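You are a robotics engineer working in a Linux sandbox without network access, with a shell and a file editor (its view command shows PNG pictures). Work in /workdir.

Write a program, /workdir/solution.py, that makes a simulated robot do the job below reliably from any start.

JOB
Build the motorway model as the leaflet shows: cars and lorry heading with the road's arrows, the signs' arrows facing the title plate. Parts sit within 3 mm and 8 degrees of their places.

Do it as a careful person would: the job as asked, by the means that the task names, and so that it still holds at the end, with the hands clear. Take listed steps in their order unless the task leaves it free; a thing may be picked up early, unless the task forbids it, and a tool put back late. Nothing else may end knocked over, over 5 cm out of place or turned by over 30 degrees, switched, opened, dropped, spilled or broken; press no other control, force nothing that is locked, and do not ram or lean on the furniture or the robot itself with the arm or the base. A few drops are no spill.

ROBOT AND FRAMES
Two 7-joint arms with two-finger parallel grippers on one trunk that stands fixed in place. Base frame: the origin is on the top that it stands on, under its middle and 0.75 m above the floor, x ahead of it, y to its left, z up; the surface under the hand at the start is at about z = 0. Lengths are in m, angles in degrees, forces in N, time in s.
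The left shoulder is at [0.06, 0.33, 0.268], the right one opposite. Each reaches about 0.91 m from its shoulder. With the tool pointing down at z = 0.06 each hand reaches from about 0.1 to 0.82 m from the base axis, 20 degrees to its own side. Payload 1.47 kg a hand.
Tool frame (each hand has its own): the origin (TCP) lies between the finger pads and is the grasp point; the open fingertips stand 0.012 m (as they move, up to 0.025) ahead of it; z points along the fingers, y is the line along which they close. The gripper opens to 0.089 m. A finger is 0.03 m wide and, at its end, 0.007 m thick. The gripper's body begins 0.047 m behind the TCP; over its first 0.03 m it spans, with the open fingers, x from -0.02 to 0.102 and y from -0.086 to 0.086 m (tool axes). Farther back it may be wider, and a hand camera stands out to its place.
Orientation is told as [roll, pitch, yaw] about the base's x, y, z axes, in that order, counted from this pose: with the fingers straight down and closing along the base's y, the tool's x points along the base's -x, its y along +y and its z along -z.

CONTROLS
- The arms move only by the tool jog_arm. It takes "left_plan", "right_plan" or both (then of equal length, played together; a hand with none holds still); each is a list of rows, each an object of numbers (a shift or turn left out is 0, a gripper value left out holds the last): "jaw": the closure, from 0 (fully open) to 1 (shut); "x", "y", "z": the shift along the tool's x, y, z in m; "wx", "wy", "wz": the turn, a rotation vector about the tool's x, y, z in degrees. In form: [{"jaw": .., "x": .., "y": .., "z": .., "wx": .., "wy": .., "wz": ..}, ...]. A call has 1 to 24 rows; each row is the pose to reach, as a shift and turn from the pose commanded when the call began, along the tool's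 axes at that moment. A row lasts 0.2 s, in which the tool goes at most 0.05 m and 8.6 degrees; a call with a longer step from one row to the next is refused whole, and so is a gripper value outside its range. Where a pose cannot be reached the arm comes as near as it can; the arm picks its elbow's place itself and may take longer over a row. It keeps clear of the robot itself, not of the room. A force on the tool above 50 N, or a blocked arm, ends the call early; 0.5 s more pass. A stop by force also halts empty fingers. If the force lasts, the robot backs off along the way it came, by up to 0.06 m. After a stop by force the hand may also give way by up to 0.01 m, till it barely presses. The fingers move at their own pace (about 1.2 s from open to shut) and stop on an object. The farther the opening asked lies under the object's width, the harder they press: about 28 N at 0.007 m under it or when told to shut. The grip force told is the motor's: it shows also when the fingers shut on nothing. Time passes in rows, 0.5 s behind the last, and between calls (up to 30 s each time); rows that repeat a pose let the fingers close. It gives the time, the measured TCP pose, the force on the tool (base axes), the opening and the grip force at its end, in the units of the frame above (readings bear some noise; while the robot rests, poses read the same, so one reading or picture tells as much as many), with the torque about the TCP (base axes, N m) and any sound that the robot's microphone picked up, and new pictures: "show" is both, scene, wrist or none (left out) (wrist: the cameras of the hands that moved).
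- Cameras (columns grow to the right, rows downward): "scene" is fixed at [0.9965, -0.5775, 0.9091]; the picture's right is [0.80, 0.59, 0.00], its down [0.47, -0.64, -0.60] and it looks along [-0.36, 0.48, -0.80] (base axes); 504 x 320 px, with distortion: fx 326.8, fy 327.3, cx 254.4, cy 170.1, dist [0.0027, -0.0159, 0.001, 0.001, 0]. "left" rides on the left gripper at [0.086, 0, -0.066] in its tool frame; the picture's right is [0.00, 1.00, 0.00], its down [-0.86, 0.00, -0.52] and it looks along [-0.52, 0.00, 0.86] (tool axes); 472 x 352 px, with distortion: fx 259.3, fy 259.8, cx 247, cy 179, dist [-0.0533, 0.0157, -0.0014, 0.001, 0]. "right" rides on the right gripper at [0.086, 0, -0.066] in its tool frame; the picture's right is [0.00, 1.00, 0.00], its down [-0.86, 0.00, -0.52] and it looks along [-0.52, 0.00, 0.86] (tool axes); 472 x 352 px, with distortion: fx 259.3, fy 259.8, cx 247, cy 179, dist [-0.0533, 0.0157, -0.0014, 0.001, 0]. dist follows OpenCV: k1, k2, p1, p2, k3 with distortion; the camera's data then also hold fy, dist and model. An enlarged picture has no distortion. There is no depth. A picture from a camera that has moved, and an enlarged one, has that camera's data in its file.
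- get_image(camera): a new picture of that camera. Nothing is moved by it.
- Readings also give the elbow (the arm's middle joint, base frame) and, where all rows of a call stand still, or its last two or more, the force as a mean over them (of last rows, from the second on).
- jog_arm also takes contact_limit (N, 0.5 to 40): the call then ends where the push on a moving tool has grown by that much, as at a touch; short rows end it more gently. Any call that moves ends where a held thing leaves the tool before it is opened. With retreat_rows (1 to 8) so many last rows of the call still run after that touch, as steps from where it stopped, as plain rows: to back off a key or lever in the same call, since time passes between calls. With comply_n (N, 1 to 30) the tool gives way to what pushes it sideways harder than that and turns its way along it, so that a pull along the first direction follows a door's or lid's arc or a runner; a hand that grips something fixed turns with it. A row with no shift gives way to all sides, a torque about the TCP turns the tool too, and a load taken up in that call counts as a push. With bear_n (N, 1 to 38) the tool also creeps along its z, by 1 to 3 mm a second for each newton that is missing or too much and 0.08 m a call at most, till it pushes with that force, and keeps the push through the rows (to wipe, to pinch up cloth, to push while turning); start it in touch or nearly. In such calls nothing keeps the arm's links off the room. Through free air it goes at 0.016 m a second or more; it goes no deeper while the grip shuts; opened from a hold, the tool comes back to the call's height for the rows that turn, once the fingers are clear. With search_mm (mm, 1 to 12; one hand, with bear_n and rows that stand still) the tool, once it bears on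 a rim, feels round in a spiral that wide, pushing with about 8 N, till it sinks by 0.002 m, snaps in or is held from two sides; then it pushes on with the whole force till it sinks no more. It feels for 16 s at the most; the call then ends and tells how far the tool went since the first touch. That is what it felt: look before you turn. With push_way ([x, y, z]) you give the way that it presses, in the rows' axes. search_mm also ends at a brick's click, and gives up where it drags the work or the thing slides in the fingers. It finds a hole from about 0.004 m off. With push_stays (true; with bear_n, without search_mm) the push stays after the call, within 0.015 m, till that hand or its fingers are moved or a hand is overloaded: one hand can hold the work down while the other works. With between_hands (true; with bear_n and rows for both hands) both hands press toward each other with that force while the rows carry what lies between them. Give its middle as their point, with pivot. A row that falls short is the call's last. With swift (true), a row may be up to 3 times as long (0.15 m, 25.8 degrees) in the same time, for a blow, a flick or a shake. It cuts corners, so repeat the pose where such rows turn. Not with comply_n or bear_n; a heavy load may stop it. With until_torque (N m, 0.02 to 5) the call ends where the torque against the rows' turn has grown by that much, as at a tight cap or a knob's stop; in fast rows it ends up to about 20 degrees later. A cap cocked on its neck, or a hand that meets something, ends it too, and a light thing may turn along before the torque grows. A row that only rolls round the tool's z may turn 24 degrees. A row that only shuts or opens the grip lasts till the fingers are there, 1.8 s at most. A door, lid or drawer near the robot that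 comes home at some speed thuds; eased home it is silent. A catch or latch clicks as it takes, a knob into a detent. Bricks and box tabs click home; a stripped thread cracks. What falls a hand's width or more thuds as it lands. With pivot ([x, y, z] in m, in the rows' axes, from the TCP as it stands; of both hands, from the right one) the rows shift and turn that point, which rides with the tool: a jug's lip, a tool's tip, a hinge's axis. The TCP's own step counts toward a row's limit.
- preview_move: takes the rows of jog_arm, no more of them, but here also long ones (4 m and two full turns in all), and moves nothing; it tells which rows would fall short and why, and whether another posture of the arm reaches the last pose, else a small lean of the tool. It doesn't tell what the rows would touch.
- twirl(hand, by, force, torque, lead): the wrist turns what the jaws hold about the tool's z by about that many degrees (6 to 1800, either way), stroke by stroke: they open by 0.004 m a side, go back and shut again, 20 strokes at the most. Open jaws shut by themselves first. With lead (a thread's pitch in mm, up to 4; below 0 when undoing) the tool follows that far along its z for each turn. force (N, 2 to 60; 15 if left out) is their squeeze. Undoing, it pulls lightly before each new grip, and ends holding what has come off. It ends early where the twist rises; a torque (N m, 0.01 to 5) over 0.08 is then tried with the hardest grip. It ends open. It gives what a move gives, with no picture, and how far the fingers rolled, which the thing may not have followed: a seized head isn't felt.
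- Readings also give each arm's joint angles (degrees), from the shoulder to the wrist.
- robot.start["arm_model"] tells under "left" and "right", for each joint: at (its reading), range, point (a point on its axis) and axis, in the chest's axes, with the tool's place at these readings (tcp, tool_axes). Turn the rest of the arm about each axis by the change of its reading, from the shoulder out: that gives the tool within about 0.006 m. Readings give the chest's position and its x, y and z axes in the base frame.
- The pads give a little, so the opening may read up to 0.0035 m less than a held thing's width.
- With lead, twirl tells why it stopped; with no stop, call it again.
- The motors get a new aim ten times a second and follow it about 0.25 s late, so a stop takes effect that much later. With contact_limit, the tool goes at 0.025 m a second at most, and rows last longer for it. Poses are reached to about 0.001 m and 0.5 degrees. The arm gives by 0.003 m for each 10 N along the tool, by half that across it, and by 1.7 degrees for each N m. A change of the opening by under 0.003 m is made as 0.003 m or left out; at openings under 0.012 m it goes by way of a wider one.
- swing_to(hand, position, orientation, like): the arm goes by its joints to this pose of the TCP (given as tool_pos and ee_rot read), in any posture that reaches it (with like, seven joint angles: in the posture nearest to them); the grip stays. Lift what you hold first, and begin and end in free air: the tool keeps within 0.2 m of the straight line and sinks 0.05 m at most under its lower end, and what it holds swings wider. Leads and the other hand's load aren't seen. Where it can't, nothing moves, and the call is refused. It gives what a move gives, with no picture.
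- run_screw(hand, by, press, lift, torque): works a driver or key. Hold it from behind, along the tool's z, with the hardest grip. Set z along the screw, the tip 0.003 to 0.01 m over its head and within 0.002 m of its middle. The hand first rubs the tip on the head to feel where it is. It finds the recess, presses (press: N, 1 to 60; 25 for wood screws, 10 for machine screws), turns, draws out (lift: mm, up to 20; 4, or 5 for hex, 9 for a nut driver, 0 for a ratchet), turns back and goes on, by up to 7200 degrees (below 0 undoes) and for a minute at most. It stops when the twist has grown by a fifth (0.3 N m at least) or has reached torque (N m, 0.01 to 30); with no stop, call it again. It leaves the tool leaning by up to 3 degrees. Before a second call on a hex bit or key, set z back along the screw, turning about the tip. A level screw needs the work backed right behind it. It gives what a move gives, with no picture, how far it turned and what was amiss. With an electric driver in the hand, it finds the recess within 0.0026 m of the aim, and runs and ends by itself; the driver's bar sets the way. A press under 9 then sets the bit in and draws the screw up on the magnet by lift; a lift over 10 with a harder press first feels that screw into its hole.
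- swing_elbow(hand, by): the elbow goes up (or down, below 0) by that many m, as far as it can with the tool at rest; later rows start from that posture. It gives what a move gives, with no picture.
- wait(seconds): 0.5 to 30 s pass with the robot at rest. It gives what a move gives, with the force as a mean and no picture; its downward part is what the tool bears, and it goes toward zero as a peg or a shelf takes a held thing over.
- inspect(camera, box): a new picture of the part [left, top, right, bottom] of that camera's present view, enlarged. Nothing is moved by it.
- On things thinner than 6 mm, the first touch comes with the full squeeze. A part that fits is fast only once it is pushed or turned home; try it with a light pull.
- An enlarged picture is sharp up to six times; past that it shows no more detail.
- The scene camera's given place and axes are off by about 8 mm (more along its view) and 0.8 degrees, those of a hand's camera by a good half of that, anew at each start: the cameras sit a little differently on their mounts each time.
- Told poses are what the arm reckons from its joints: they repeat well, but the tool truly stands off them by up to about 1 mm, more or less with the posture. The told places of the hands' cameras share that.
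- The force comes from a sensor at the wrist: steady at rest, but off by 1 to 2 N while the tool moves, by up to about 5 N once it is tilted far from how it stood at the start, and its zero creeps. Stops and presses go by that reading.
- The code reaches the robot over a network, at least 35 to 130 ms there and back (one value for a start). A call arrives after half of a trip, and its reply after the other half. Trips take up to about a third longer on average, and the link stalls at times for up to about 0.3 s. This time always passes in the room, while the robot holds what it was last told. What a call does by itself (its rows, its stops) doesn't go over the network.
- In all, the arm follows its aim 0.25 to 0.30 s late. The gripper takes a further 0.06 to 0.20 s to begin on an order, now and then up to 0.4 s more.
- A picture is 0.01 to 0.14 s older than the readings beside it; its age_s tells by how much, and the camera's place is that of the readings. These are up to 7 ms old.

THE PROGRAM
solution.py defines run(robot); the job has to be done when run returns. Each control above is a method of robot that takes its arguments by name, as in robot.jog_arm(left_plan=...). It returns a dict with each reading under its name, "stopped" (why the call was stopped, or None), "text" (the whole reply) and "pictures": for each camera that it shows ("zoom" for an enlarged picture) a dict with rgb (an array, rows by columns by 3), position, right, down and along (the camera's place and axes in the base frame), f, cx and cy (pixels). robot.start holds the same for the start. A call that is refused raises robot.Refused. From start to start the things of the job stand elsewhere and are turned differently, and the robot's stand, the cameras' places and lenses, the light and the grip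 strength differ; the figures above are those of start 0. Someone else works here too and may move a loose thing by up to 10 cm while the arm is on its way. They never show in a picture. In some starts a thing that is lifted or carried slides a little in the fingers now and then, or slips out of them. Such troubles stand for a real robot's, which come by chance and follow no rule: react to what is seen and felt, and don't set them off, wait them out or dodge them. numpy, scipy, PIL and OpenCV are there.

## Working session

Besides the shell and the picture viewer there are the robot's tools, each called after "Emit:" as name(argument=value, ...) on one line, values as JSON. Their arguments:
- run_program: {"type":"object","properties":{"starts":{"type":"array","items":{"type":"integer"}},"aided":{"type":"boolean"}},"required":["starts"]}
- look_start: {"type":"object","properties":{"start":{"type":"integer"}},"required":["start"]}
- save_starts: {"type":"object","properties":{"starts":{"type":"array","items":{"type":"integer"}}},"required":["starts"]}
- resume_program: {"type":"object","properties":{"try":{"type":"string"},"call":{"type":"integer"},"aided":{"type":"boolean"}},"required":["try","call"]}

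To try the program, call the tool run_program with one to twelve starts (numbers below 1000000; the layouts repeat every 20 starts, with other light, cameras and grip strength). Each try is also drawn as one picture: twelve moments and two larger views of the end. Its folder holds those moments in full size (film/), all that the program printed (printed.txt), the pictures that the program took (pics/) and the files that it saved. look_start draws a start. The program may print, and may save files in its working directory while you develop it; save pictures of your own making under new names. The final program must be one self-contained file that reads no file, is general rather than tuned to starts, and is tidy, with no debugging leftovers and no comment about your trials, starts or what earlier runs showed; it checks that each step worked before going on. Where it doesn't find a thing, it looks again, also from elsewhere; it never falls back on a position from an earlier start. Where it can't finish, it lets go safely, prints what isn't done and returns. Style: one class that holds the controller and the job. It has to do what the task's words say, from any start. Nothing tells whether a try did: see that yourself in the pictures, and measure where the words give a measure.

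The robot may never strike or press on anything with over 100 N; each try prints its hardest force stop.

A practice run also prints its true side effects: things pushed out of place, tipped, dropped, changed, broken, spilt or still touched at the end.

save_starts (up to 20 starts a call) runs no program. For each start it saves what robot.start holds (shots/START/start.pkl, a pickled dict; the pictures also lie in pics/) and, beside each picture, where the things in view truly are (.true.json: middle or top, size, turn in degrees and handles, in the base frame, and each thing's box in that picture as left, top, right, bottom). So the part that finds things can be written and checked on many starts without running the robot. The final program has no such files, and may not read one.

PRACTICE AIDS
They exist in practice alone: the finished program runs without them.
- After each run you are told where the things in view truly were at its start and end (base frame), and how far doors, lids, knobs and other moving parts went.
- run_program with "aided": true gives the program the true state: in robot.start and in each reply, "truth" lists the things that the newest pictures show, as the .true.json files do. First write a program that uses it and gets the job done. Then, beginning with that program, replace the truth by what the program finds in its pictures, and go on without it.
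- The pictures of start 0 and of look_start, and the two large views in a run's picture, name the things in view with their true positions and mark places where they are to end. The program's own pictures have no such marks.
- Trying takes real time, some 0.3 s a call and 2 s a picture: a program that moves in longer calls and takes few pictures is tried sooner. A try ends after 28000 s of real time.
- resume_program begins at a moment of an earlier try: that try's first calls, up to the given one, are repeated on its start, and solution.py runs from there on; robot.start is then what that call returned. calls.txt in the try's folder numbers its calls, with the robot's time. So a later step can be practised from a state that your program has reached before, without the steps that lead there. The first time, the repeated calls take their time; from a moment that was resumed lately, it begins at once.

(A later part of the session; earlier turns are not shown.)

```bash
cd /workdir; sed -n 1,480p src/f_builder.py
```

```text
# ---------------------------------------------------------------- the job

MAT_TOP, BASE_TOP = 0.006, 0.022
OVER_PARTS, OVER_ALL = 0.11, 0.31  # heights that clear any loose part, and anything on the bench
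FOUND, CERTAIN = 0.36, 0.47  # scores at which a fit is believed, and believed without a search
SEARCH_STEP = 0.004
SEARCH_REACH = (0.12, 0.3) + (2.0,) * 5  # how far from its last place a lost part is sought, in turn
TRIES = 14  # moves that one place may take
PRESS = 9.0  # enough to push a part home, too little to drag the base along
LEAFLET_BULK = np.array([[(-0.212, 0.0, -0.15), (0.212, 0.304, 0.0)]])  # the board and its stand
OPEN_BENCH = np.array([[(-0.2, -0.48, -1.0), (0.42, 0.48, 1.0)]])  # round the mat, in its axes


class Builder:
    """The two arms, what is known about the bench, and the job.

    A step that goes wrong raises InterruptedError and is planned afresh from what is then seen;
    RuntimeError ends the job."""

    def __init__(self, robot):
        self.robot = robot
        self.arms = [arm_model(robot.start, name) for name in HANDS]
        self.read(robot.start)
        kinds = kit()
        self.places = [Record(name=name, pose=shift(x * MM, y * MM, z * MM) @ turn("z", angle),
                              part=None, tries=0) for step in STEPS for name, x, y, z, angle in step]
        self.parts = [Record(name=place.name, kind=kinds[place.name], shape=kinds[place.name].shape,
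                             pose=None, last=None, place=None, sure=False, since=0, searches=2,
                             stagings=0) for place in self.places]
        self.base = Record(shape=model_base([]), rest=shift(z=BASE_TOP), pose=None,
                           pegged=model_base(base_pegs()), pegs=build(base_pegs()))
        self.mat = Record(shape=work_mat(), rest=shift(z=MAT_TOP), pose=None)
        self.leaflet = Record(shape=leaflet(), pose=None)
        self.leaflet.rest = turn("z", 90) @ resting(self.leaflet.shape, turn("x", 60))
        self.covariance = np.kron(np.eye(3), doubt(6, 0.6))  # of the base and the two lenses
        self.views, self.pictures = [], 0
        self.mirages = []  # the names and middles of finds that a closer look did not bear out
        self.lowest = OVER_ALL

    def run(self):
        try:
            self.get_bearings()
            while place := self.next_place():
                place.tries += 1
                if place.tries > TRIES:
                    raise RuntimeError(f"the {place.name} does not get to its place")
                self.attempt(self.work_on, place)
        except RuntimeError as trouble:
            print("Giving up:", trouble)
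        self.finish()

    def attempt(self, step, *arguments):
        try:
            step(*arguments)
            return True
        except (InterruptedError, ValueError, self.robot.Refused) as trouble:
            print("Setback:", trouble)
            return False

    def insist(self, step, *arguments):
        if not any(self.attempt(step, *arguments) for _ in range(4)):
            raise RuntimeError(f"cannot {step.__name__.replace('_', ' ')}")

    def next_place(self):
        """The first empty place; the finished model is looked over before there is none."""
        if all(place.part for place in self.places):
            self.insist(self.look_model_over)
        for place in self.places[::-1]:
            if place.part and not place.part.sure and not self.holder():
                self.attempt(self.check_seat, place.part)
        return next((place for place in self.places if not place.part), None)

    def work_on(self, place):
        """One move towards filling a place."""
        if not self.holder():
            self.find_missing(place)
            for part in self.loose():
                if part.name == place.name and not part.sure:
                    self.identify(part)
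        move = self.plan(place)
        if not move.arm:
            if self.holder():
                self.put_aside(self.holder())
            raise InterruptedError(f"no way to bring a {place.name}")
        if not move.arm.load:
            self.pick(move)
        if move.place:
            self.put_in_place(move)
        else:
            self.put_down(move)

    def finish(self):
        """Lets go of what is held, clears the hands and tells what is not done."""
        for _ in range(3):
            if self.holder():
                self.attempt(self.put_aside, self.holder())
        if self.mat.pose is not None:
            for arm in self.arms * 2:
                self.attempt(self.park, arm)
        empty = [place.name for place in self.places if not place.part]
        print("Not in place: " + ", ".join(empty) if empty else "The model is built.")

    # ------------------------------------------------------------ what is known

    def holder(self):
        return next((arm for arm in self.arms if arm.load), None)

    def standing(self, but=None):
        return [part for part in self.parts if part.pose is not None and part is not but]

    def loose(self):
        return [part for part in self.standing() if not part.place]

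    def missing(self):
        return [part for part in self.parts
                if part.pose is None and all(arm.load is not part for arm in self.arms)]

    def take_off_map(self, part):
        """Notes that a loose part is no longer where it stood."""
        part.last, part.pose, part.searches = part.pose, None, 0

    def set_base(self, pose):
        """Notes where the base is, and so the parts on it."""
        for part in self.standing():
            if part.place:
                part.pose = pose @ inverse(self.base.pose) @ part.pose
        self.base.pose = pose

    def floor(self, points):
        """The height of the base, the mat or the bench under each point."""
        height = np.zeros(points.shape[:-1])
        for thing in (self.mat, self.base):
            over = np.abs(carry(inverse(thing.pose), points)[..., :2]) < thing.shape.size[:2] / 2
            height[over.all(-1)] = thing.rest[2, 3]
        return height

    def obstacles(self, but=None):
        return [(thing.shape, thing.pose) for thing in (self.leaflet, *self.standing(but))
                if thing.pose is not None]

    # ------------------------------------------------------------ moving

    def read(self, reply):
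        """Takes in the readings; tells why the call was stopped, if it was."""
        for arm in self.arms:
            turned = Rotation.from_euler("xyz", reply[f"{arm.name}_ee_rot"], degrees=True)
            arm.pose = frame(reply[f"{arm.name}_tool_pos"], turned.as_matrix()) @ DOWN
            arm.joints = np.radians(reply[f"{arm.name}_joint angles"])
            arm.opening = reply[f"{arm.name}_grip_width"]
        return reply["stopped"]

    def arrive(self, arm, target, reply):
        """Takes in the reply to a move, and notes the aim from which the next rows count."""
        stopped = self.read(reply)
        distance, angle = apart(target, arm.pose)
        there = not stopped and distance < 2 * MM and angle < 1.5
        arm.aim = nudged(target, 0.35 * offset(target, arm.pose)) if there else arm.pose
        return stopped

    def play(self, arm, rows, **options):
        return self.robot.jog_arm(**{f"{arm.name}_plan": rows}, **options)

    def jog(self, arm, poses, stride=0.04, **options):
        """Leads the tool through some poses; tells why it was stopped, if it was."""
        steps = in_steps(arm.aim, poses, stride)
        for some in np.split(steps, range(23, len(steps), 23)):
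            rows = offset(arm.aim, some) * np.repeat([1, 180 / np.pi], 3)
            rows = [dict(zip(("x", "y", "z", "wx", "wy", "wz"), row)) for row in rows.tolist()]
            if stopped := self.arrive(arm, some[-1], self.play(arm, rows, **options)):
                return stopped
        return None

    def swing(self, arm, way):
        """Follows rows of joint angles; tells why it was stopped, if it was."""
        tools = forward(arm, way)[0]
        turned = Rotation.from_matrix((tools[-1] @ DOWN)[:3, :3]).as_euler("xyz", degrees=True)
        try:
            return self.arrive(arm, tools[-1], self.robot.swing_to(
                hand=arm.name, position=tools[-1, :3, 3].tolist(), orientation=turned.tolist(),
                like=np.degrees(way[-1]).tolist()))
        except self.robot.Refused as refusal:
            return self.jog(arm, tools) if np.ptp(way[:, 2]) < 0.3 else str(refusal)

    def open_to(self, arm, opening):
        if abs(arm.opening - opening) > 3 * MM:
            self.read(self.play(arm, [{"jaw": float(np.clip(1 - opening / FULL_OPENING, 0, 1))}]))

    def elbow_room(self, arm, joints):
        """The share of the wished distance from the leaflet that the arm's links keep. Till the
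        leaflet is found, the bracket of the upper arm has to point backwards."""
        if self.leaflet.pose is None:
            return (50 - np.abs(np.degrees(joints[:, 0]) - 55)) / 10
        balls = carry(inverse(self.leaflet.pose), links(arm, joints))
        return (box_gap(balls, self.leaflet.shape.box).min(1) - LINK_RADIUS) / 0.02

    def posture(self, arm, tools):
        """Joint angles for tool poses, and their strain; the upper arm is twisted where it would
        else come near the leaflet."""
        joints, strain = reach(arm, tools)
        cramp = np.where(np.isfinite(strain), shortfall(self.elbow_room(arm, joints)), 0)
        for twist, extra in TWISTS:
            rows = np.flatnonzero(cramp > extra)
            if len(rows):
                other, cost = reach(arm, tools[rows], twist=np.radians(twist))
                tight = extra + shortfall(self.elbow_room(arm, other))
                better = cost + tight < strain[rows] + cramp[rows]
                rows = rows[better]
                joints[rows], strain[rows], cramp[rows] = other[better], cost[better], tight[better]
        return joints, strain + np.interp(-np.degrees(joints[:, 2]), (0, 50, 125), (0, 0.5, 1.5))

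    def room(self, arm, tools, joints, boxes, wish, but=None):
        """The share of the wished distance from all things that the arm keeps at each pose. The
        load counts unless it is the part to leave out."""
        load = carry(tools, cargo(arm, but))
        points = np.concatenate([carry(tools, lattice(boxes)), load], 1)
        gaps = [box_gap(carry(inverse(thing.pose), points), thing.shape.box)
                for thing in (self.mat, self.base)]
        share = np.min(gaps + [points[..., 2]], axis=(0, 2)) / (wish - 5 * MM)
        if self.leaflet.pose is not None:
            gap = box_gap(carry(inverse(self.leaflet.pose), points), LEAFLET_BULK).min(1)
            share = np.min([share, gap / (wish + 0.02), self.elbow_room(arm, joints)], axis=0)
        things = [(part.shape, part.pose) for part in self.standing(but)]
        for shape, pose in things + [(self.base.pegs, self.base.pose)]:
            seen = inverse(tools) @ pose
            near = gripper_gap(middle_of(shape, seen), boxes) < np.linalg.norm(shape.size) / 2 + wish
            if near.any():
                gap = gripper_gap(carry(seen[near], shape.cloud), boxes).min(1)
                share[near] = np.minimum(share[near], gap / wish)
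            gap = box_gap(carry(inverse(pose), load), shape.box).min(1, initial=np.inf)
            share = np.minimum(share, gap / wish)
        return share

    def straying(self, tools, boxes):
        """How far the gripper gets from the mat while it is low, to where other things may stand."""
        points = carry(tools, lattice(boxes[5:])[::3])
        beyond = box_gap(carry(inverse(self.mat.pose), points), OPEN_BENCH)
        return np.minimum(beyond, np.maximum(OVER_ALL - points[..., 2], 0)).max(1)

    def hardship(self, arm, tools, boxes, wish, but=None, back=0.0, near=None):
        """The cost of each tool pose, infinite if it cannot be taken or drawn back from so far,
        and its joint angles, which may have to be near some others."""
        joints, cost = self.posture(arm, tools) if near is None else reach(arm, tools, near)
        if back:
            drawn, strain = reach(arm, tools @ shift(z=-back), joints)
            cost += 0.5 * strain + np.abs(drawn - joints)[:, 4] ** 2 * 8
        for failed in arm.failures:
            distance, angle = apart(failed, tools)
            cost += 4 * np.exp(-(distance / 0.12) ** 2 - (angle / 25) ** 2)
        fine = np.flatnonzero(np.isfinite(cost))
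        if len(fine):
            share = self.room(arm, tools[fine], joints[fine], boxes, wish, but)
            cost[fine] += (np.where(share > 0.25, shortfall(share), np.inf)
                           + (self.straying(tools[fine], boxes) / 0.06) ** 2)
        return cost, joints

    def effort(self, arm, tools):
        """The cost of being at each of some poses in free air, and its joint angles."""
        boxes = gripper(arm.opening)
        cost, joints = self.hardship(arm, tools, boxes, 0.03)
        cost[(tools[:, 2, 3] < self.lowest + 0.02) | (self.straying(tools, boxes) > 0.02)] = np.inf
        return cost + 10 * shortfall(self.elbow_room(arm, joints)), joints

    def easiest(self, arms, tools, costs):
        """The arm and the index of the tool pose for which the costs and the effort are least."""
        cheap, totals = np.argsort(costs)[:400], []
        for arm in arms:
            effort, joints = self.effort(arm, tools[cheap])
            totals.append(costs[cheap] + effort + 0.2 * np.abs(joints - arm.joints).max(1) + arm.parked)
        if not np.isfinite(np.min(totals)):
            raise InterruptedError("no pose to go to")
        which, best = np.unravel_index(np.argmin(totals), np.shape(totals))
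        return arms[which], cheap[best]

    def ascent(self, arm, pose, joints, level):
        """The best way from a pose up to where all that the arm carries is above a level: straight
        up, or bending in towards the shoulder."""
        boxes = gripper(arm.opening)
        rise = max(level - carry(pose, np.r_[lattice(boxes), cargo(arm)])[:, 2].min(), 0)
        inward = unit((arm.points[0] - pose[:3, 3]) * [1, 1, 0])
        done = np.linspace(0, 1, 3 + int(rise / 0.03))[1:, None]
        best = Record(cost=np.inf)
        for pull in (0, 0.06, 0.14, 0.24):
            if best.cost > 6 * pull:
                tools = frame(rise * UP * done * (2 - done) + pull * inward * done ** 2) @ pose
                way, strain = reach(arm, tools, joints)
                share = self.room(arm, tools, way, boxes, 0.01)
                cost = (6 * pull + strain.max() ** 0.5 + shortfall(share).mean()
                        + 2 * np.abs(way - joints)[:, 4].max() ** 2)
                if cost < best.cost:
                    best = Record(cost=cost, tools=tools if rise + pull > 0.004 else [], joints=way[-1])
        return best

    def route(self, arm, goal, joints):
        """The lowest good way to a pose with its joint angles: an ascent, a swing and a descent."""
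        boxes = gripper(arm.opening)
        allowed = self.straying(np.array([arm.pose, goal]), boxes).max() + 0.02
        best = Record(cost=np.inf)
        for level in np.arange(self.lowest, 0.42, 0.055):
            if best.cost < 8 * level:
                break
            up, down = self.ascent(arm, arm.pose, arm.joints, level), self.ascent(arm, goal, joints, level)
            if up.cost + down.cost < best.cost:
                way = np.linspace(up.joints, down.joints, 3 + int(np.abs(up.joints - down.joints).max() / 0.1))
                tools = forward(arm, way)[0]
                share = self.room(arm, tools, way, boxes, 0.03)
                cost = (8 * level + up.cost + down.cost + 5 * shortfall(share.min())
                        + (max(self.straying(tools, boxes).max() - allowed, 0) / 0.02) ** 2)
                if cost < best.cost and share.min() > min(0.45, share[0], share[-1]) - 0.05:
                    best = Record(cost=cost, up=up.tools, way=way, down=down.tools)
        return best

    def travel(self, arm, goal, onward=None):
        """Takes the tool to a pose, with the other arm out of the way. The arm takes the posture
        that suits the pose to which it is to go on."""
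        for other in self.arms:
            if other is not arm:
                self.park(other)
        arm.parked = False
        self.move_to(arm, goal, goal if onward is None else onward)

    def move_to(self, arm, goal, onward):
        joints = reach(arm, goal[None], self.posture(arm, onward[None])[0])[0][0]
        route = self.route(arm, goal, joints)
        stopped = "no free way"
        if np.isfinite(route.cost):
            stopped = self.jog(arm, route.up) if len(route.up) else None
            if not stopped and len(route.up) and np.abs(arm.joints - route.way[0]).max() > 0.4:
                return self.move_to(arm, goal, onward)
            for way in np.array_split(route.way, 1 + int(np.ptp(route.way[:, 0]) / 1.3)):
                stopped = stopped or self.swing(arm, way)
            if np.abs(arm.joints - route.way[-1]).max() > 0.8:
                stopped = stopped or "it took another posture"
            if len(route.down):
                stopped = stopped or self.jog(arm, [*route.down[-2::-1], goal])
        distance, angle = apart(arm.pose, goal)
        if stopped or distance > 0.008 or angle > 4:
            if arm.load:
                self.check_load(arm, self.picture(arm))
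            arm.failures.append(onward)
            raise InterruptedError(f"the {arm.name} arm did not get there: {stopped or 'it fell short'}")

    def park(self, arm):
        """Puts the hand high up on its own side."""
        if not arm.parked:
            outward = turn("z", np.array([50, 30, 10]) * np.sign(arm.points[0, 1]))[:, None]
            tools = frame(arm.points[0]) @ outward @ shift(0.3, 0, 0.16) @ turn("z", range(0, 360, 15))
            tools = tools.reshape(-1, 4, 4) @ DOWN
            best = tools[self.easiest([arm], tools, np.repeat([0, 0.7, 2], 24))[1]]
            self.move_to(arm, best, best)
            arm.parked = True

    # ------------------------------------------------------------ looking

    def picture(self, arm, zoom=1.0):
        """A view from the hand's camera, once the arm is at rest."""
        self.read(self.robot.wait(seconds=0.5))
        middle = np.array(self.robot.start["pictures"][arm.name]["rgb"].shape[1::-1]) / 2
        box = np.r_[middle - middle / zoom, middle + middle / zoom].tolist()
        reply = (self.robot.inspect(camera=arm.name, box=box) if zoom > 1 else
                 self.robot.get_image(camera=arm.name))
        view = develop(reply["pictures"]["zoom" if zoom > 1 else arm.name])
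        view.pose, view.arm, view.number = view.told @ arm.lens, arm, self.pictures
        arm.pose = view.tool = view.told @ inverse(arm.mount)
        view.blockers = [(fingers(round(arm.opening / MM)), arm.pose)]
        if arm.load:
            view.blockers.append((arm.load.shape, arm.pose @ arm.held))
        for older in self.views:
            older.maps.clear()
        self.views, self.pictures = self.views[-39:] + [view], self.pictures + 1
        return view

    def staged(self, view, but=None):
        """The view with all that is known to stand in it, but one part."""
        return with_blockers(view, view.blockers + self.obstacles(but))

    def look(self, arms, tools, costs, zoom):
        """A view from the cheapest of some tool poses."""
        arm, best = self.easiest(arms, tools, costs)
        self.travel(arm, tools[best])
        return self.picture(arm, zoom)

    def look_at(self, part, normals):
        """A close view of a part, as square as may be onto a face with one of these normals."""
        middle = middle_of(part.shape, part.pose)
        tools = np.concatenate([viewpoints(middle, distance, (10, 35, 50)) for distance in (0.2, 0.27)])
        eyes = (tools @ shift(*CAMERA))[:, :3, 3]
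        facing = (unit(eyes - middle) @ np.transpose(normals)).max(1)
        clear = unblocked(eyes, middle, self.obstacles(part)) & (facing > 0.45)
        costs = np.where(clear, 4 * (1 - facing) + self.likeness(tools) / 3, np.inf)
        return self.look(self.arms, tools, costs, 1.7)

    def likeness(self, tools):
        """A cost for seeing much the same as in the last few views."""
        cost = np.zeros(len(tools))
        for view in self.views[-3:]:
            distance, angle = apart(view.tool, tools)
            cost += 3 * np.maximum(1 - angle / 110, 0) * (distance < 0.4)
        return cost

    def get_bearings(self):
        """Finds the base, the mat and the leaflet, and how the cameras sit on the hands."""
        self.insist(self.scan_scene)
        self.insist(self.find_leaflet)
        for arm in sorted(self.arms, key=self.base_distance):
            for _ in range(4):
                self.insist(self.sight_base, arm)
        found = best_fit(self.leaflet.shape, [self.leaflet.pose], self.views, (10, 10, 3),
                         (0.2, 0.2, 3), (6, 4, 2))
        self.leaflet.pose = levelled(self.leaflet.rest, found.pose)
        self.fit_mat([shift(x=x) for x in (0, 0.03, -0.03, 0.06, -0.06, 0.09, -0.09)])

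    def base_distance(self, arm):
        return np.linalg.norm(arm.points[0] - self.base.pose[:3, 3])

    def scan_scene(self):
        """Rough places of the base and the mat from the scene camera."""
        reply = self.robot.get_image(camera="scene") if self.pictures else self.robot.start
        views, self.pictures = [develop(reply["pictures"]["scene"])], self.pictures + 1
        found = seek(self.base.shape, self.base.rest, 180, grid((0.52, 0, 0), (0.25, 0.6), 0.008), views, 0.008)
        if found.score < 0.25:
            raise InterruptedError("the scene camera does not show the base")
        self.base.pose = levelled(self.base.rest, found.pose)
        spots = grid(self.base.pose[:3, 3] * [1, 1, 0], (0.07, 0.15), 0.012)
        found = seek(self.mat.shape, turn("z", -20) @ self.mat.rest, 40, spots, views, 0.012)
        self.mat.pose = levelled(self.mat.rest, found.pose)

    def fit_mat(self, shifts):
        """Finds the mat's edges in the hands' views, setting out from some shifts of its pose."""
        found = best_fit(self.mat.shape, self.mat.pose @ np.array(shifts),
                         [self.staged(view) for view in self.views], (30, 30, 1), (0.1, 0.1, 4),
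                         (16, 10, 6, 3, 1.5))
        self.mat.pose = levelled(self.mat.rest, found.pose)

    def find_leaflet(self):
        """Looks back from high up for the leaflet, which stands behind the mat and faces it."""
        behind = (self.mat.pose @ shift(x=-0.3))[:3, 3] * [1, 1, 0]
        tools = viewpoints(behind + 0.13 * UP, 0.42, (20, 30, 40))
        backward = tools[:, :3, 0] @ self.mat.pose[:3, 0]
        view = self.look(self.arms, tools, self.likeness(tools) - 3 * backward ** 3, 1.0)
        found = seek(self.leaflet.shape, turn("z", heading(self.mat.pose) - 30) @ self.leaflet.rest, 60,
                     grid(behind, (0.12, 0.25), 0.01), [view], 0.01)
        if found.score < 0.25:
            raise InterruptedError("the leaflet is not to be seen")
        self.leaflet.pose, self.lowest = levelled(self.leaflet.rest, found.pose), OVER_PARTS

    def sight_base(self, arm):
        """Finds the base in a new view, and learns from it how the camera sits."""
        if not arm.load:
            self.open_to(arm, FULL_OPENING)
        middle = self.base.pose[:3, 3]
        tools = np.concatenate([viewpoints(middle, distance, (0, 15, 30, 45)) for distance in (0.28, 0.38)])
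        costs = self.likeness(tools) + 10 * np.linalg.norm(tools[:, :3, 3] - middle, axis=1)
        view = self.look([arm], tools, costs, 1.0)
        views = [self.staged(view)]
        rough = seek(self.base.shape, self.base.rest, 180, grid(middle * [1, 1, 0], 0.13, 0.007), views, 0.007)
        fits = [best_fit(self.base.pegged, [rough.pose @ way], views, 5, 1, (3, 2, 1, 0.5, 0.4))
                for way in turn("z", (0, 180))]
        if any(place.part for place in self.places):
            found = min(fits, key=lambda found: apart(self.base.pose, found.pose)[1])
        else:
            found = max(fits, key=lambda found: appraise(self.base.pegs, found.pose, views).edges)
        if found.support < 0.35:
            raise InterruptedError("the base is not to be seen")
        self.calibrate(view, found)

    def calibrate(self, view, found):
        """Updates the poses of the base and the lenses by a sighting, as a Kalman filter does."""
        lever = adjoint(inverse(found.pose) @ view.pose)
        slope = np.hstack([np.eye(6)] + [-lever * (arm is view.arm) for arm in self.arms])
        noise = np.linalg.inv(found.weights + np.eye(6)) + lever @ doubt(0.5, 0.05) @ lever.T
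        error = offset(self.base.pose, found.pose)
        spread = slope @ self.covariance @ slope.T + noise
        if error @ np.linalg.solve(spread, error) > 60 or self.covariance[2, 2] > MM ** 2:
            self.set_base(levelled(self.base.rest, found.pose))
            self.covariance[:6], self.covariance[:, :6] = 0, 0
            self.covariance[:6, :6] = doubt((30, 30, 0.2), (0.02, 0.02, 5))
            error, spread = offset(self.base.pose, found.pose), slope @ self.covariance @ slope.T + noise
        gain = np.linalg.solve(spread, slope @ self.covariance).T
```

```bash
cd /workdir; sed -n 481,920p src/f_builder.py
```

```text
        self.covariance -= gain @ spread @ gain.T
        steps = (gain @ error).reshape(3, 6)
        self.set_base(nudged(self.base.pose, steps[0]))
        for arm, step in zip(self.arms, steps[1:]):
            arm.lens = nudged(arm.lens, step)
        for older in self.views:
            older.pose = older.told @ older.arm.lens

    # ------------------------------------------------------------ finding the parts

    def bench_spots(self, parts, step):
        """Points on the floor where some missing parts may be."""
        spots = carry(self.mat.pose, grid((-0.05, 0, 0), (0.3, 0.66), step))
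        spots[:, 2] = self.floor(spots)
        likely = np.zeros(len(spots), bool)
        for part in parts:
            if part.last is None:
                likely |= (spots[:, 2] < BASE_TOP) | (part.searches > 3)
            else:
                distance = np.linalg.norm(spots[:, :2] - middle_of(part.shape, part.last)[:2], axis=1)
                likely |= distance < SEARCH_REACH[part.searches]
        return spots[likely & (box_gap(carry(inverse(self.leaflet.pose), spots), LEAFLET_BULK) > 0)]

    def survey(self, spots):
        """New views that show each spot, and those near the mat twice, as far as the arms get them."""
        first, looks = self.pictures, np.zeros(len(spots), int)
        near = box_gap(carry(inverse(self.mat.pose), spots), self.mat.shape.box) < 0.09
        earlier = np.array([view.tool for view in self.views])[:, None]
        for arm in sorted(self.arms, key=lambda arm: arm.parked):
            own = spots[:, 1] * arm.points[0, 1] >= 0
            if len(spots) < 200:
                own[:] = own.mean() >= 0.5
            if not own.any():
                continue
            self.open_to(arm, FULL_OPENING)
            targets = spots[own][np.unique(np.floor(spots[own] / 0.07), axis=0, return_index=True)[1]]
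            tools = viewpoints(targets, 0.35, (0, 14, 28), 30)
            costs, joints = self.effort(arm, tools)
            tools, joints, costs = (values[np.isfinite(costs)] for values in (tools, joints, costs))
            costs += 2 * (np.linalg.norm(earlier[..., :3, :] - tools[:, :3], axis=(2, 3)) < 0.1).any(0)
            shown = in_survey_view(carry(inverse(tools @ arm.mount), spots))
            while len(tools):
                gains = shown @ (own * ((looks == 0) * (1.5 + 1.5 * near) + (looks == 1) * near))
                best = np.argmax(gains / (2 + costs + 0.2 * np.abs(joints - arm.joints).max(1)))
                if gains[best] < min(30, 0.4 * own.sum()):
                    break
                if self.attempt(self.travel, arm, tools[best]):
                    looks += sees(self.staged(self.picture(arm, 1.3)), spots + 0.02 * UP, 20)[0]
                shown[apart(tools[best], tools)[0] < 0.05] = False
        return [view for view in self.views if view.number >= first]

    def find_missing(self, place):
        """Searches ever more widely for parts that are not on the map, longest for one that is
        needed for this place."""
        while True:
            lacking = all(part.name != place.name for part in self.loose())
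            parts = [part for part in self.missing() if part.searches < (
                len(SEARCH_REACH) if lacking and part.name == place.name else 4)]
            if not parts:
                break
            views = self.survey(self.bench_spots(parts, 0.03))
            if all(part.last is None and part.pose is None for part in self.parts):
                views = self.views
                self.fit_mat([shift(y=y) for y in (0, 0.04, -0.04, 0.08, -0.08)])
            if views:
                self.find(parts, views)
            for part in parts:
                part.searches += part.pose is None
        if lacking:
            raise RuntimeError(f"no {place.name} is to be found")

    def find(self, parts, views):
        """Puts those of the missing parts on the map that the views show."""
        bare = [with_blockers(view, view.blockers + [(self.leaflet.shape, self.leaflet.pose)])
                for view in views]
        finds = []
        for name in dict.fromkeys(part.name for part in parts):
            wanted = [part for part in parts if part.name == name]
            for guess in self.guesses(wanted, bare):
                found = self.refine(wanted[0], guess, showing(wanted[0].shape, guess, bare))
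                middle = middle_of(wanted[0].shape, found.pose)
                found.score -= 0.15 * sum(other == name and np.linalg.norm(spot - middle) < 0.012
                                          for other, spot in self.mirages)
                finds.append((found, wanted))
        for found, wanted in sorted(finds, key=lambda find: -find[0].score - 0.04 * find[0].pose[2, 2]):
            part = next((part for part in wanted if part.pose is None), None)
            if (part and found.score > FOUND - 0.03 * max(part.searches - 2, 0) and found.share > 0.4
                    and not any(clash(part.shape, found.pose, other.shape, other.pose)
                                for other in self.standing())):
                part.pose, part.sure, part.since = found.pose, False, views[0].number

    def guesses(self, parts, views):
        """Poses at which the views may show some missing parts of one kind."""
        kind, spots = parts[0].kind, self.bench_spots(parts, SEARCH_STEP)
        for other in self.standing():
            spots = spots[box_gap(carry(inverse(other.pose), spots), other.shape.box) > 3 * MM]
        proposals = []
        for rest, sweep in zip(kind.rests, kind.sweeps):
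            likely = sift(kind.shape, rest, spots, views, SEARCH_STEP)
            proposals += propose(kind.shape, rest, sweep, likely, views, SEARCH_STEP)
        return (likeliest(proposals, 6 + 4 * len(parts))
                + [part.last for part in parts if part.last is not None])

    def tipped(self, kind, pose):
        """The pose in which a part lies across the nearest edge of the mat."""
        edges = self.mat.pose @ turn("z", (0, 90, 180, 270))
        edges = edges @ frame(np.tile(self.mat.shape.size[:2] / 2, 2)[:, None] * [1, 0, 0])
        edge = edges[middle_of(kind.shape, inverse(edges) @ pose)[:, 0].argmax()]
        poses = edge @ turn("y", np.arange(0, 28, 0.25)) @ inverse(edge) @ laid(kind, pose, MAT_TOP)
        return poses[np.abs(carry(poses, kind.shape.corners)[..., 2].min(1)).argmin()]

    def refine(self, part, guess, views):
        """The best fit of a part near a guess; one in which it rests on its floor is preferred."""
        free = best_fit(part.shape, [guess], views, (4, 4, 1.5), (5, 5, 10), (3, 2, 1.2, 0.7, 0.5))
        if free.score < 0.15:
            return free
        levels = np.unique(self.floor(carry(free.pose, part.shape.corners)))[::-1]
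        guesses = [laid(part.kind, free.pose, level) for level in levels]
        if len(levels) > 1 and levels[0] == MAT_TOP:
            guesses.append(self.tipped(part.kind, free.pose))
        firmness = 0.3 if len(levels) == 1 and free.pose[2, 2] > 0.9 else 1.0
        rested = best_fit(part.shape, guesses, views, (4, 4, firmness), (firmness, firmness, 10),
                          (3, 1.8, 1, 0.6, 0.5))
        return rested if rested.score > free.score - 0.08 else free

    def recheck(self, part, view):
        """Finds a loose part anew in a close view, and raises an error if it is not where it was."""
        found = self.refine(part, part.pose, [self.staged(view, part)])
        before, sure = part.pose, part.sure
        if found.score > CERTAIN:
            part.pose = found.pose
        else:
            self.take_off_map(part)
            self.find([part], [view])
            if part.pose is None and found.score > FOUND:
                part.pose = found.pose
        if part.pose is None:
            self.mirages.append((part.name, middle_of(part.shape, before)))
            raise InterruptedError(f"the {part.name} is not to be seen where it was")
        distance, angle = apart(before @ part.kind.turns, part.pose)
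        if distance.min() > 0.012 or angle.min() > 35:
            raise InterruptedError(f"the {part.name} does not lie as it did")
        part.pose, part.sure = part.pose @ inverse(part.kind.turns[angle.argmin()]), sure

    def review(self, view, but=None):
        """Doubts the parts that the view should show well and does not."""
        for part in self.standing(but):
            if np.linalg.norm(middle_of(part.shape, part.pose) - view.pose[:3, 3]) < 0.36:
                views = [self.staged(view, part)]
                found = best_fit(part.shape, [part.pose], views, 2, 3, (2, 1, 0.6))
                gone = found.share > 0.75 and found.score < 0.17
                if part.place and (gone or mark_sighting(part.kind, found.pose, views) < 0):
                    part.sure = False
                elif gone:
                    print(f"A {part.name} has left its place.")
                    self.take_off_map(part)

    def identify(self, part):
        """Settles which way round a part lies, where its outline leaves that open."""
        for looks_left in (4, 3, 2, 1, 0):
            recent = [view for view in self.views if view.number >= part.since]
            views = [self.staged(view, part) for view in showing(part.shape, part.pose, recent)]
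            ways = [self.refine(part, part.pose @ way, views) for way in part.kind.alike]
            ways, normals = open_ways(part.kind, ways, views)
            if not (normals and looks_left and self.attempt(self.look_at, part, normals)):
                break
            self.recheck(part, self.views[-1])
        part.pose, part.sure = ways[0].pose, True

    # ------------------------------------------------------------ planning

    def best_move(self, arm, part, goals, surcharges, limit=np.inf):
        """The cheapest way for an arm to bring a part to one of some poses, if it costs less
        than the limit."""
        best = Record(cost=limit, arm=None)
        holding = arm.load is part
        for grips in [arm.grips] if holding else grips_of(part.kind):
            boxes = gripper(grips.width, grips.opened, STAND_OFF)
            picks = grips.costs + (0 if holding else
                                   rough_cost(arm, part.shape, part.pose[None], grips, 40)[0] + arm.parked)
            puts = rough_cost(arm, part.shape, goals, grips, 30) + surcharges[:, None]
            rough = picks + puts.min(0)
            for batch in np.array_split(np.argsort(rough)[:1500], 15):
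                batch = batch[rough[batch] < best.cost]
                if not len(batch):
                    break
                cost, joints = np.zeros(1), arm.joints[None]
                if not holding:
                    cost, joints = self.hardship(arm, part.pose @ grips.poses[batch], boxes, 0.008, part, 0.07)
                totals = puts[:, batch] + picks[batch] + cost + 0.08 * np.abs(joints - arm.joints).max(1)
                pairs = np.argsort(totals, axis=None)[:200]
                goal, grip = np.unravel_index(pairs[totals.flat[pairs] < best.cost], totals.shape)
                if len(goal):
                    tools = goals[goal] @ grips.poses[batch[grip]]
                    cost, final = self.hardship(arm, tools, boxes, 0.008, part, 0.07)
                    cost += totals[goal, grip] + 0.08 * np.abs(final - joints[grip]).max(1)
                    k = cost.argmin()
                    if cost[k] < best.cost:
                        best = Record(cost=cost[k], arm=arm, part=part, goal=goals[goal[k]], place=None,
                                      grip=grips.poses[batch[grip[k]]], width=grips.width, opened=grips.opened)
        return best

    def plan(self, place):
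        """The move of a part to its place; or to a better place to take it from; or of a part
        that is in the way."""
        holder = self.holder()
        arms = [holder] if holder else self.arms
        parts = [holder.load] if holder else [part for part in self.loose() if part.name == place.name]
        best = Record(cost=np.inf, arm=None)
        for part, arm in product(parts, arms):
            if part.name == place.name:
                goals = self.base.pose @ place.pose @ part.kind.turns
                move = self.best_move(arm, part, goals, np.zeros(len(goals)), best.cost)
                if move.arm:
                    best, best.place = move, place
        for part in parts:
            if best.cost > 6 + 10 * part.stagings:
                move = self.plan_rest(arms, part, best.cost, 4 + 10 * part.stagings)
                best = move if move.arm else best
        if parts and not best.arm and not holder:
            for other in sorted(self.loose(), key=lambda other: apart(other.pose, parts[0].pose)[0]):
                if not best.arm and not other.stagings and apart(other.pose, parts[0].pose)[0] < 0.2:
                    best = self.plan_rest(arms, other)
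        return best

    def free_spots(self, arm, part):
        """The three best spots on the mat for an arm to put a part down, with their costs."""
        radius = np.linalg.norm(part.shape.size[:2]) / 2
        spots = carry(self.mat.pose, grid(0, self.mat.shape.size[:2] / 2 - min(radius + 0.01, 0.05), 0.02))
        gap = np.min([box_gap(carry(inverse(thing.pose), spots + 0.01 * UP), thing.shape.box)
                      for thing in (self.base, *self.standing(part))], axis=0)
        costs = np.where(gap > radius + 0.008, 3 * shortfall(gap / (radius + 0.045)), np.inf)
        for shoulder in (arm.points[0], min(self.arms, key=self.base_distance).points[0]):
            costs += ((np.linalg.norm((spots - shoulder)[:, :2], axis=1) - 0.48) / 0.2) ** 4
        for _ in range(3):
            best = costs.argmin()
            yield spots[best], costs[best]
            costs[np.linalg.norm(spots - spots[best], axis=1) < 0.06] = np.inf

    def plan_rest(self, arms, part, limit=np.inf, surcharge=0.0):
        """The cheapest move of a part to a free spot: upright, or else with its top towards the
        arm that is to take it next, and in any case not as it lies now."""
        rests = np.array(part.kind.rests + part.kind.leans)
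        rests = (turn("z", np.arange(0, 360, 30))[:, None] @ rests).reshape(-1, 4, 4)
        shoulder = min(self.arms, key=self.base_distance).points[0]
        best = Record(cost=limit, arm=None)
        for arm in arms:
            for spot, cost in self.free_spots(arm, part):
                goals, tops = frame(spot) @ rests, rests[:, :3, 2]
                worse = np.select([tops[:, 2] > 0.99, tops[:, 2] > 0.5],
                                  [0, 2], 10 - 3 * tops @ unit((shoulder - spot) * [1, 1, 0]))
                if part.pose is not None:
                    same = (apart(part.pose, goals)[0] < 0.1) & (tops @ part.pose[:3, 2] > 0.8)
                    worse[same] += 30
                move = self.best_move(arm, part, goals, worse + cost + surcharge, best.cost)
                best = move if move.arm else best
        return best

    # ------------------------------------------------------------ handling

    def pick(self, move):
        arm, part = move.arm, move.part
        self.open_to(arm, move.opened)
        self.travel(arm, part.pose @ stand_off(part.shape, move.grip), part.pose @ move.grip)
        view = self.picture(arm, 1.25)
        self.recheck(part, view)
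        self.review(view, part)
        above, tool = part.pose @ stand_off(part.shape, move.grip), part.pose @ move.grip
        boxes = gripper(move.width, move.opened, STAND_OFF)
        if self.hardship(arm, tool[None], boxes, 0.008, part, near=arm.joints)[0][0] > move.cost + 4:
            arm.failures.append(tool)
            raise InterruptedError(f"the {part.name} needs another grip")
        stopped = self.jog(arm, [above, tool], contact_limit=6)
        if not stopped:
            self.read(self.play(arm, [{"jaw": 1.0}]))
        if stopped or not -4.5 * MM < arm.opening - move.width < 3 * MM:
            trouble = stopped or f"the fingers shut to {arm.opening / MM:.0f} mm"
            arm.failures.append(tool)
            self.open_to(arm, max(move.opened, arm.opening + 0.006 * (not stopped)))
            self.jog(arm, [above])
            self.recheck(part, self.picture(arm, 1.25))
            raise InterruptedError(f"no grip on the {part.name}: {trouble}")
        arm.load, arm.held = part, inverse(move.grip)
        arm.grips = Record(width=move.width, opened=move.opened, poses=move.grip[None], costs=np.zeros(1))
        self.take_off_map(part)

    def check_load(self, arm, view):
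        """Sees how the part sits in the fingers, and raises an error if it has left them."""
        part, views = arm.load, [with_blockers(view, view.blockers[:1])]
        found = best_fit(part.shape, [arm.pose @ arm.held], views, (1, 0.7, 0.7), (0.7, 1.2, 0.7),
                         (1.5, 1, 0.6, 0.4, 0.3), arm.pose)
        pads = shift(z=fingertip(arm.grips.width) - 0.008)
        slides = [shift(x, 0, z) @ pads @ turn("y", angle) @ inverse(pads)
                  for x, z, angle in product((0, 0.005, -0.005), (0, 0.005), (0, 10, -10))]
        slid = best_fit(part.shape, [arm.pose @ slide @ arm.held for slide in slides], views,
                        (4, 0.7, 4), (0.7, 8, 0.7), (2.5, 1.5, 1, 0.6, 0.4, 0.3), arm.pose)
        moved = np.abs(outline(part.shape, found.pose, views[0]).slope @ offset(found.pose, slid.pose))
        if slid.score > found.score + 0.04 and (found.score < FOUND or np.mean(moved > 1.5) > 0.1):
            found = slid
        if arm.opening < arm.grips.width - 5 * MM or found.score < 0.2 and arm.opening < 5 * MM:
            arm.load, part.last = None, arm.pose @ arm.held
            raise InterruptedError(f"the {part.name} has slipped out of the fingers")
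        arm.held = inverse(arm.pose) @ found.pose
        arm.grips.poses = inverse(arm.held)[None]
        view.blockers[1:] = [(part.shape, found.pose)]

    def check_base(self, view):
        """The base's pose in a close view; if it has been moved, it is sought and an error raised."""
        found = best_fit(self.base.pegged, [self.base.pose], [self.staged(view)], (2, 2, 0.6),
                         (0.1, 0.1, 0.5), (2.5, 1.5, 0.8, 0.5, 0.3))
        if found.support < 0.35:
            self.sight_base(view.arm)
            raise InterruptedError("the base was not where it had been")
        self.set_base(levelled(self.base.rest, found.pose))
        return found.pose

    def line_up(self, move):
        """Holds the part over the goal of a move; returns the tool's pose for it to be there."""
        arm, part, goal = move.arm, move.part, move.goal
        above, on_base = shift(z=part.kind.peg_height + 0.012), inverse(self.base.pose) @ goal
        tool = goal @ inverse(arm.held)
        if np.greater(apart(arm.pose, above @ tool), (0.02, 10)).any():
            self.travel(arm, above @ tool, tool)
        for _ in range(3):
            view = self.picture(arm)
            self.check_load(arm, view)
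            if move.place:
                goal = self.check_base(view) @ on_base
                move.goal = self.base.pose @ on_base
            tool = goal @ inverse(arm.held)
            if np.less(apart(arm.pose, above @ tool), (0.004, 3)).all():
                break
            boxes = gripper(arm.grips.width, arm.grips.opened, STAND_OFF)
            if np.isinf(self.hardship(arm, tool[None], boxes, 0.008, part, near=arm.joints)[0][0]):
                raise InterruptedError(f"the {part.name} has slid too far in the fingers")
            self.jog(arm, [above @ tool])
        return tool

    def lower(self, arm, tool, height):
        """Brings the tool down on a pose, gently from a height on, till it touches; tells how far
        above the pose that is."""
        self.jog(arm, [shift(z=height) @ tool])
        self.jog(arm, [shift(z=-2 * MM) @ tool], 1.5 * MM, contact_limit=5)
        return arm.pose[2, 3] - tool[2, 3]

    def let_go(self, arm):
        """Opens the fingers and draws the hand back; returns a view of the part."""
        part = arm.load
        self.open_to(arm, arm.grips.opened)
        part.pose, part.since, arm.load = arm.pose @ arm.held, self.pictures, None
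        self.jog(arm, [part.pose @ stand_off(part.shape, inverse(arm.held))])
        return self.picture(arm, 1.25)

    def put_in_place(self, move):
        """Puts the held part on its peg; where it catches, it is pressed or felt home."""
        arm, part = move.arm, move.part
        for search in ({}, {"search_mm": 3}, {"search_mm": 5}):
            tool = self.line_up(move)
            if self.lower(arm, tool, part.kind.peg_height + 0.003) > 1.5 * MM:
                down = (-UP @ arm.pose[:3, :3]).tolist()
                self.read(self.play(arm, [{}] * 8, bear_n=PRESS, push_way=down, **search))
                arm.aim = arm.pose
            if arm.pose[2, 3] - tool[2, 3] < 2.8 * MM:
                break
            self.jog(arm, [shift(z=part.kind.peg_height + 0.012) @ tool])
        else:
            arm.failures.append(tool)
            raise InterruptedError(f"the {part.name} does not go onto its peg")
        view = self.let_go(arm)
        part.pose, part.place, part.sure, move.place.part = move.goal, move.place, False, part
        part.sure = self.sits(part, view)
        self.review(view, part)

    def put_down(self, move):
        """Sets the held part down on the mat, where it is to be gripped anew."""
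        part = move.part
        self.lower(move.arm, self.line_up(move), 0.005)
        part.stagings += 1
        view = self.let_go(move.arm)
        if 0.5 < move.goal[2, 2] < 0.99:
            part.pose, part.sure = laid(part.kind, move.goal, MAT_TOP), False
        self.recheck(part, view)
        self.review(view, part)

    def put_aside(self, arm):
        """Sets the held part down on a free spot, just as it hangs."""
        part, (spot, _) = arm.load, next(self.free_spots(arm, arm.load))
        turned = turn("z", np.arange(0, 360, 15)) @ frame(axes=(arm.pose @ arm.held)[:3, :3])
        tools = np.array([frame(spot) @ resting(part.shape, way) for way in turned]) @ inverse(arm.held)
        high = shift(z=OVER_PARTS + 0.02) @ tools
        best = self.easiest([arm], high, np.zeros(len(high)))[1]
        self.travel(arm, high[best], tools[best])
        self.lower(arm, tools[best], 0.012)
        self.let_go(arm)
        self.take_off_map(part)

    # ------------------------------------------------------------ checking the model

    def sits(self, part, view):
        """Whether a close view shows a placed part down on its peg and the right way round."""
        goal = self.check_base(view) @ inverse(self.base.pose) @ part.pose
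        views = [self.staged(view, part)]
        home = best_fit(part.shape, [goal], views, 0.5, (0.4, 0.4, 2), (1.5, 1, 0.6, 0.4))
        others = [shift(z=part.kind.peg_height) @ goal] + [goal @ way for way in part.kind.alike]
        other = best_fit(part.shape, others, views, 3, 4, (3, 2, 1.2, 0.7, 0.4))
        best = other if other.score > home.score + 0.08 else home
        distance, angle = apart(goal @ part.kind.turns, best.pose)
        return (best.score > FOUND and distance.min() < 2.8 * MM and angle.min() < 7
                and mark_sighting(part.kind, best.pose, views) >= 0)

    def check_seat(self, part):
        """Looks again at a placed part that is in doubt. If it does not sit, it counts as loose;
        one that carries others has to sit."""
        carries = any(other.place and other.pose[2, 3] > part.pose[2, 3] + MM
                      and overlap(part.shape, part.pose, other.shape, other.pose) > 0
                      for other in self.standing(part))
        front = part.kind.mark and part.pose[:3, :3] @ part.kind.mark.normal
        sides = turn("z", range(0, 360, 45))[:, :3, 0]
        part.sure = True
        if not carries:
            view = self.look_at(part, [front] if part.kind.mark and front[2] > -0.5 else sides)
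            if not self.sits(part, view):
                print(f"The {part.name} does not sit in its place.")
                part.place.part, part.place, part.sure, part.since = None, None, False, view.number
                self.recheck(part, view)

    def look_model_over(self):
        """Sees from both ends of the road that every part is still in its place."""
        for side, target in ((1, (0, 0, 0.03)), (-1, (0, 0.05, 0.07))):
            tools = viewpoints(carry(self.base.pose, np.array([target])), 0.28, (30, 45, 55))
            eyes = (inverse(self.base.pose) @ tools @ shift(*CAMERA))[:, :3, 3]
            view = self.look(self.arms, tools, -15 * side * eyes[:, 1], 1.15)
            self.check_base(view)
            self.review(view)


def run(robot):
    Builder(robot).run()
```

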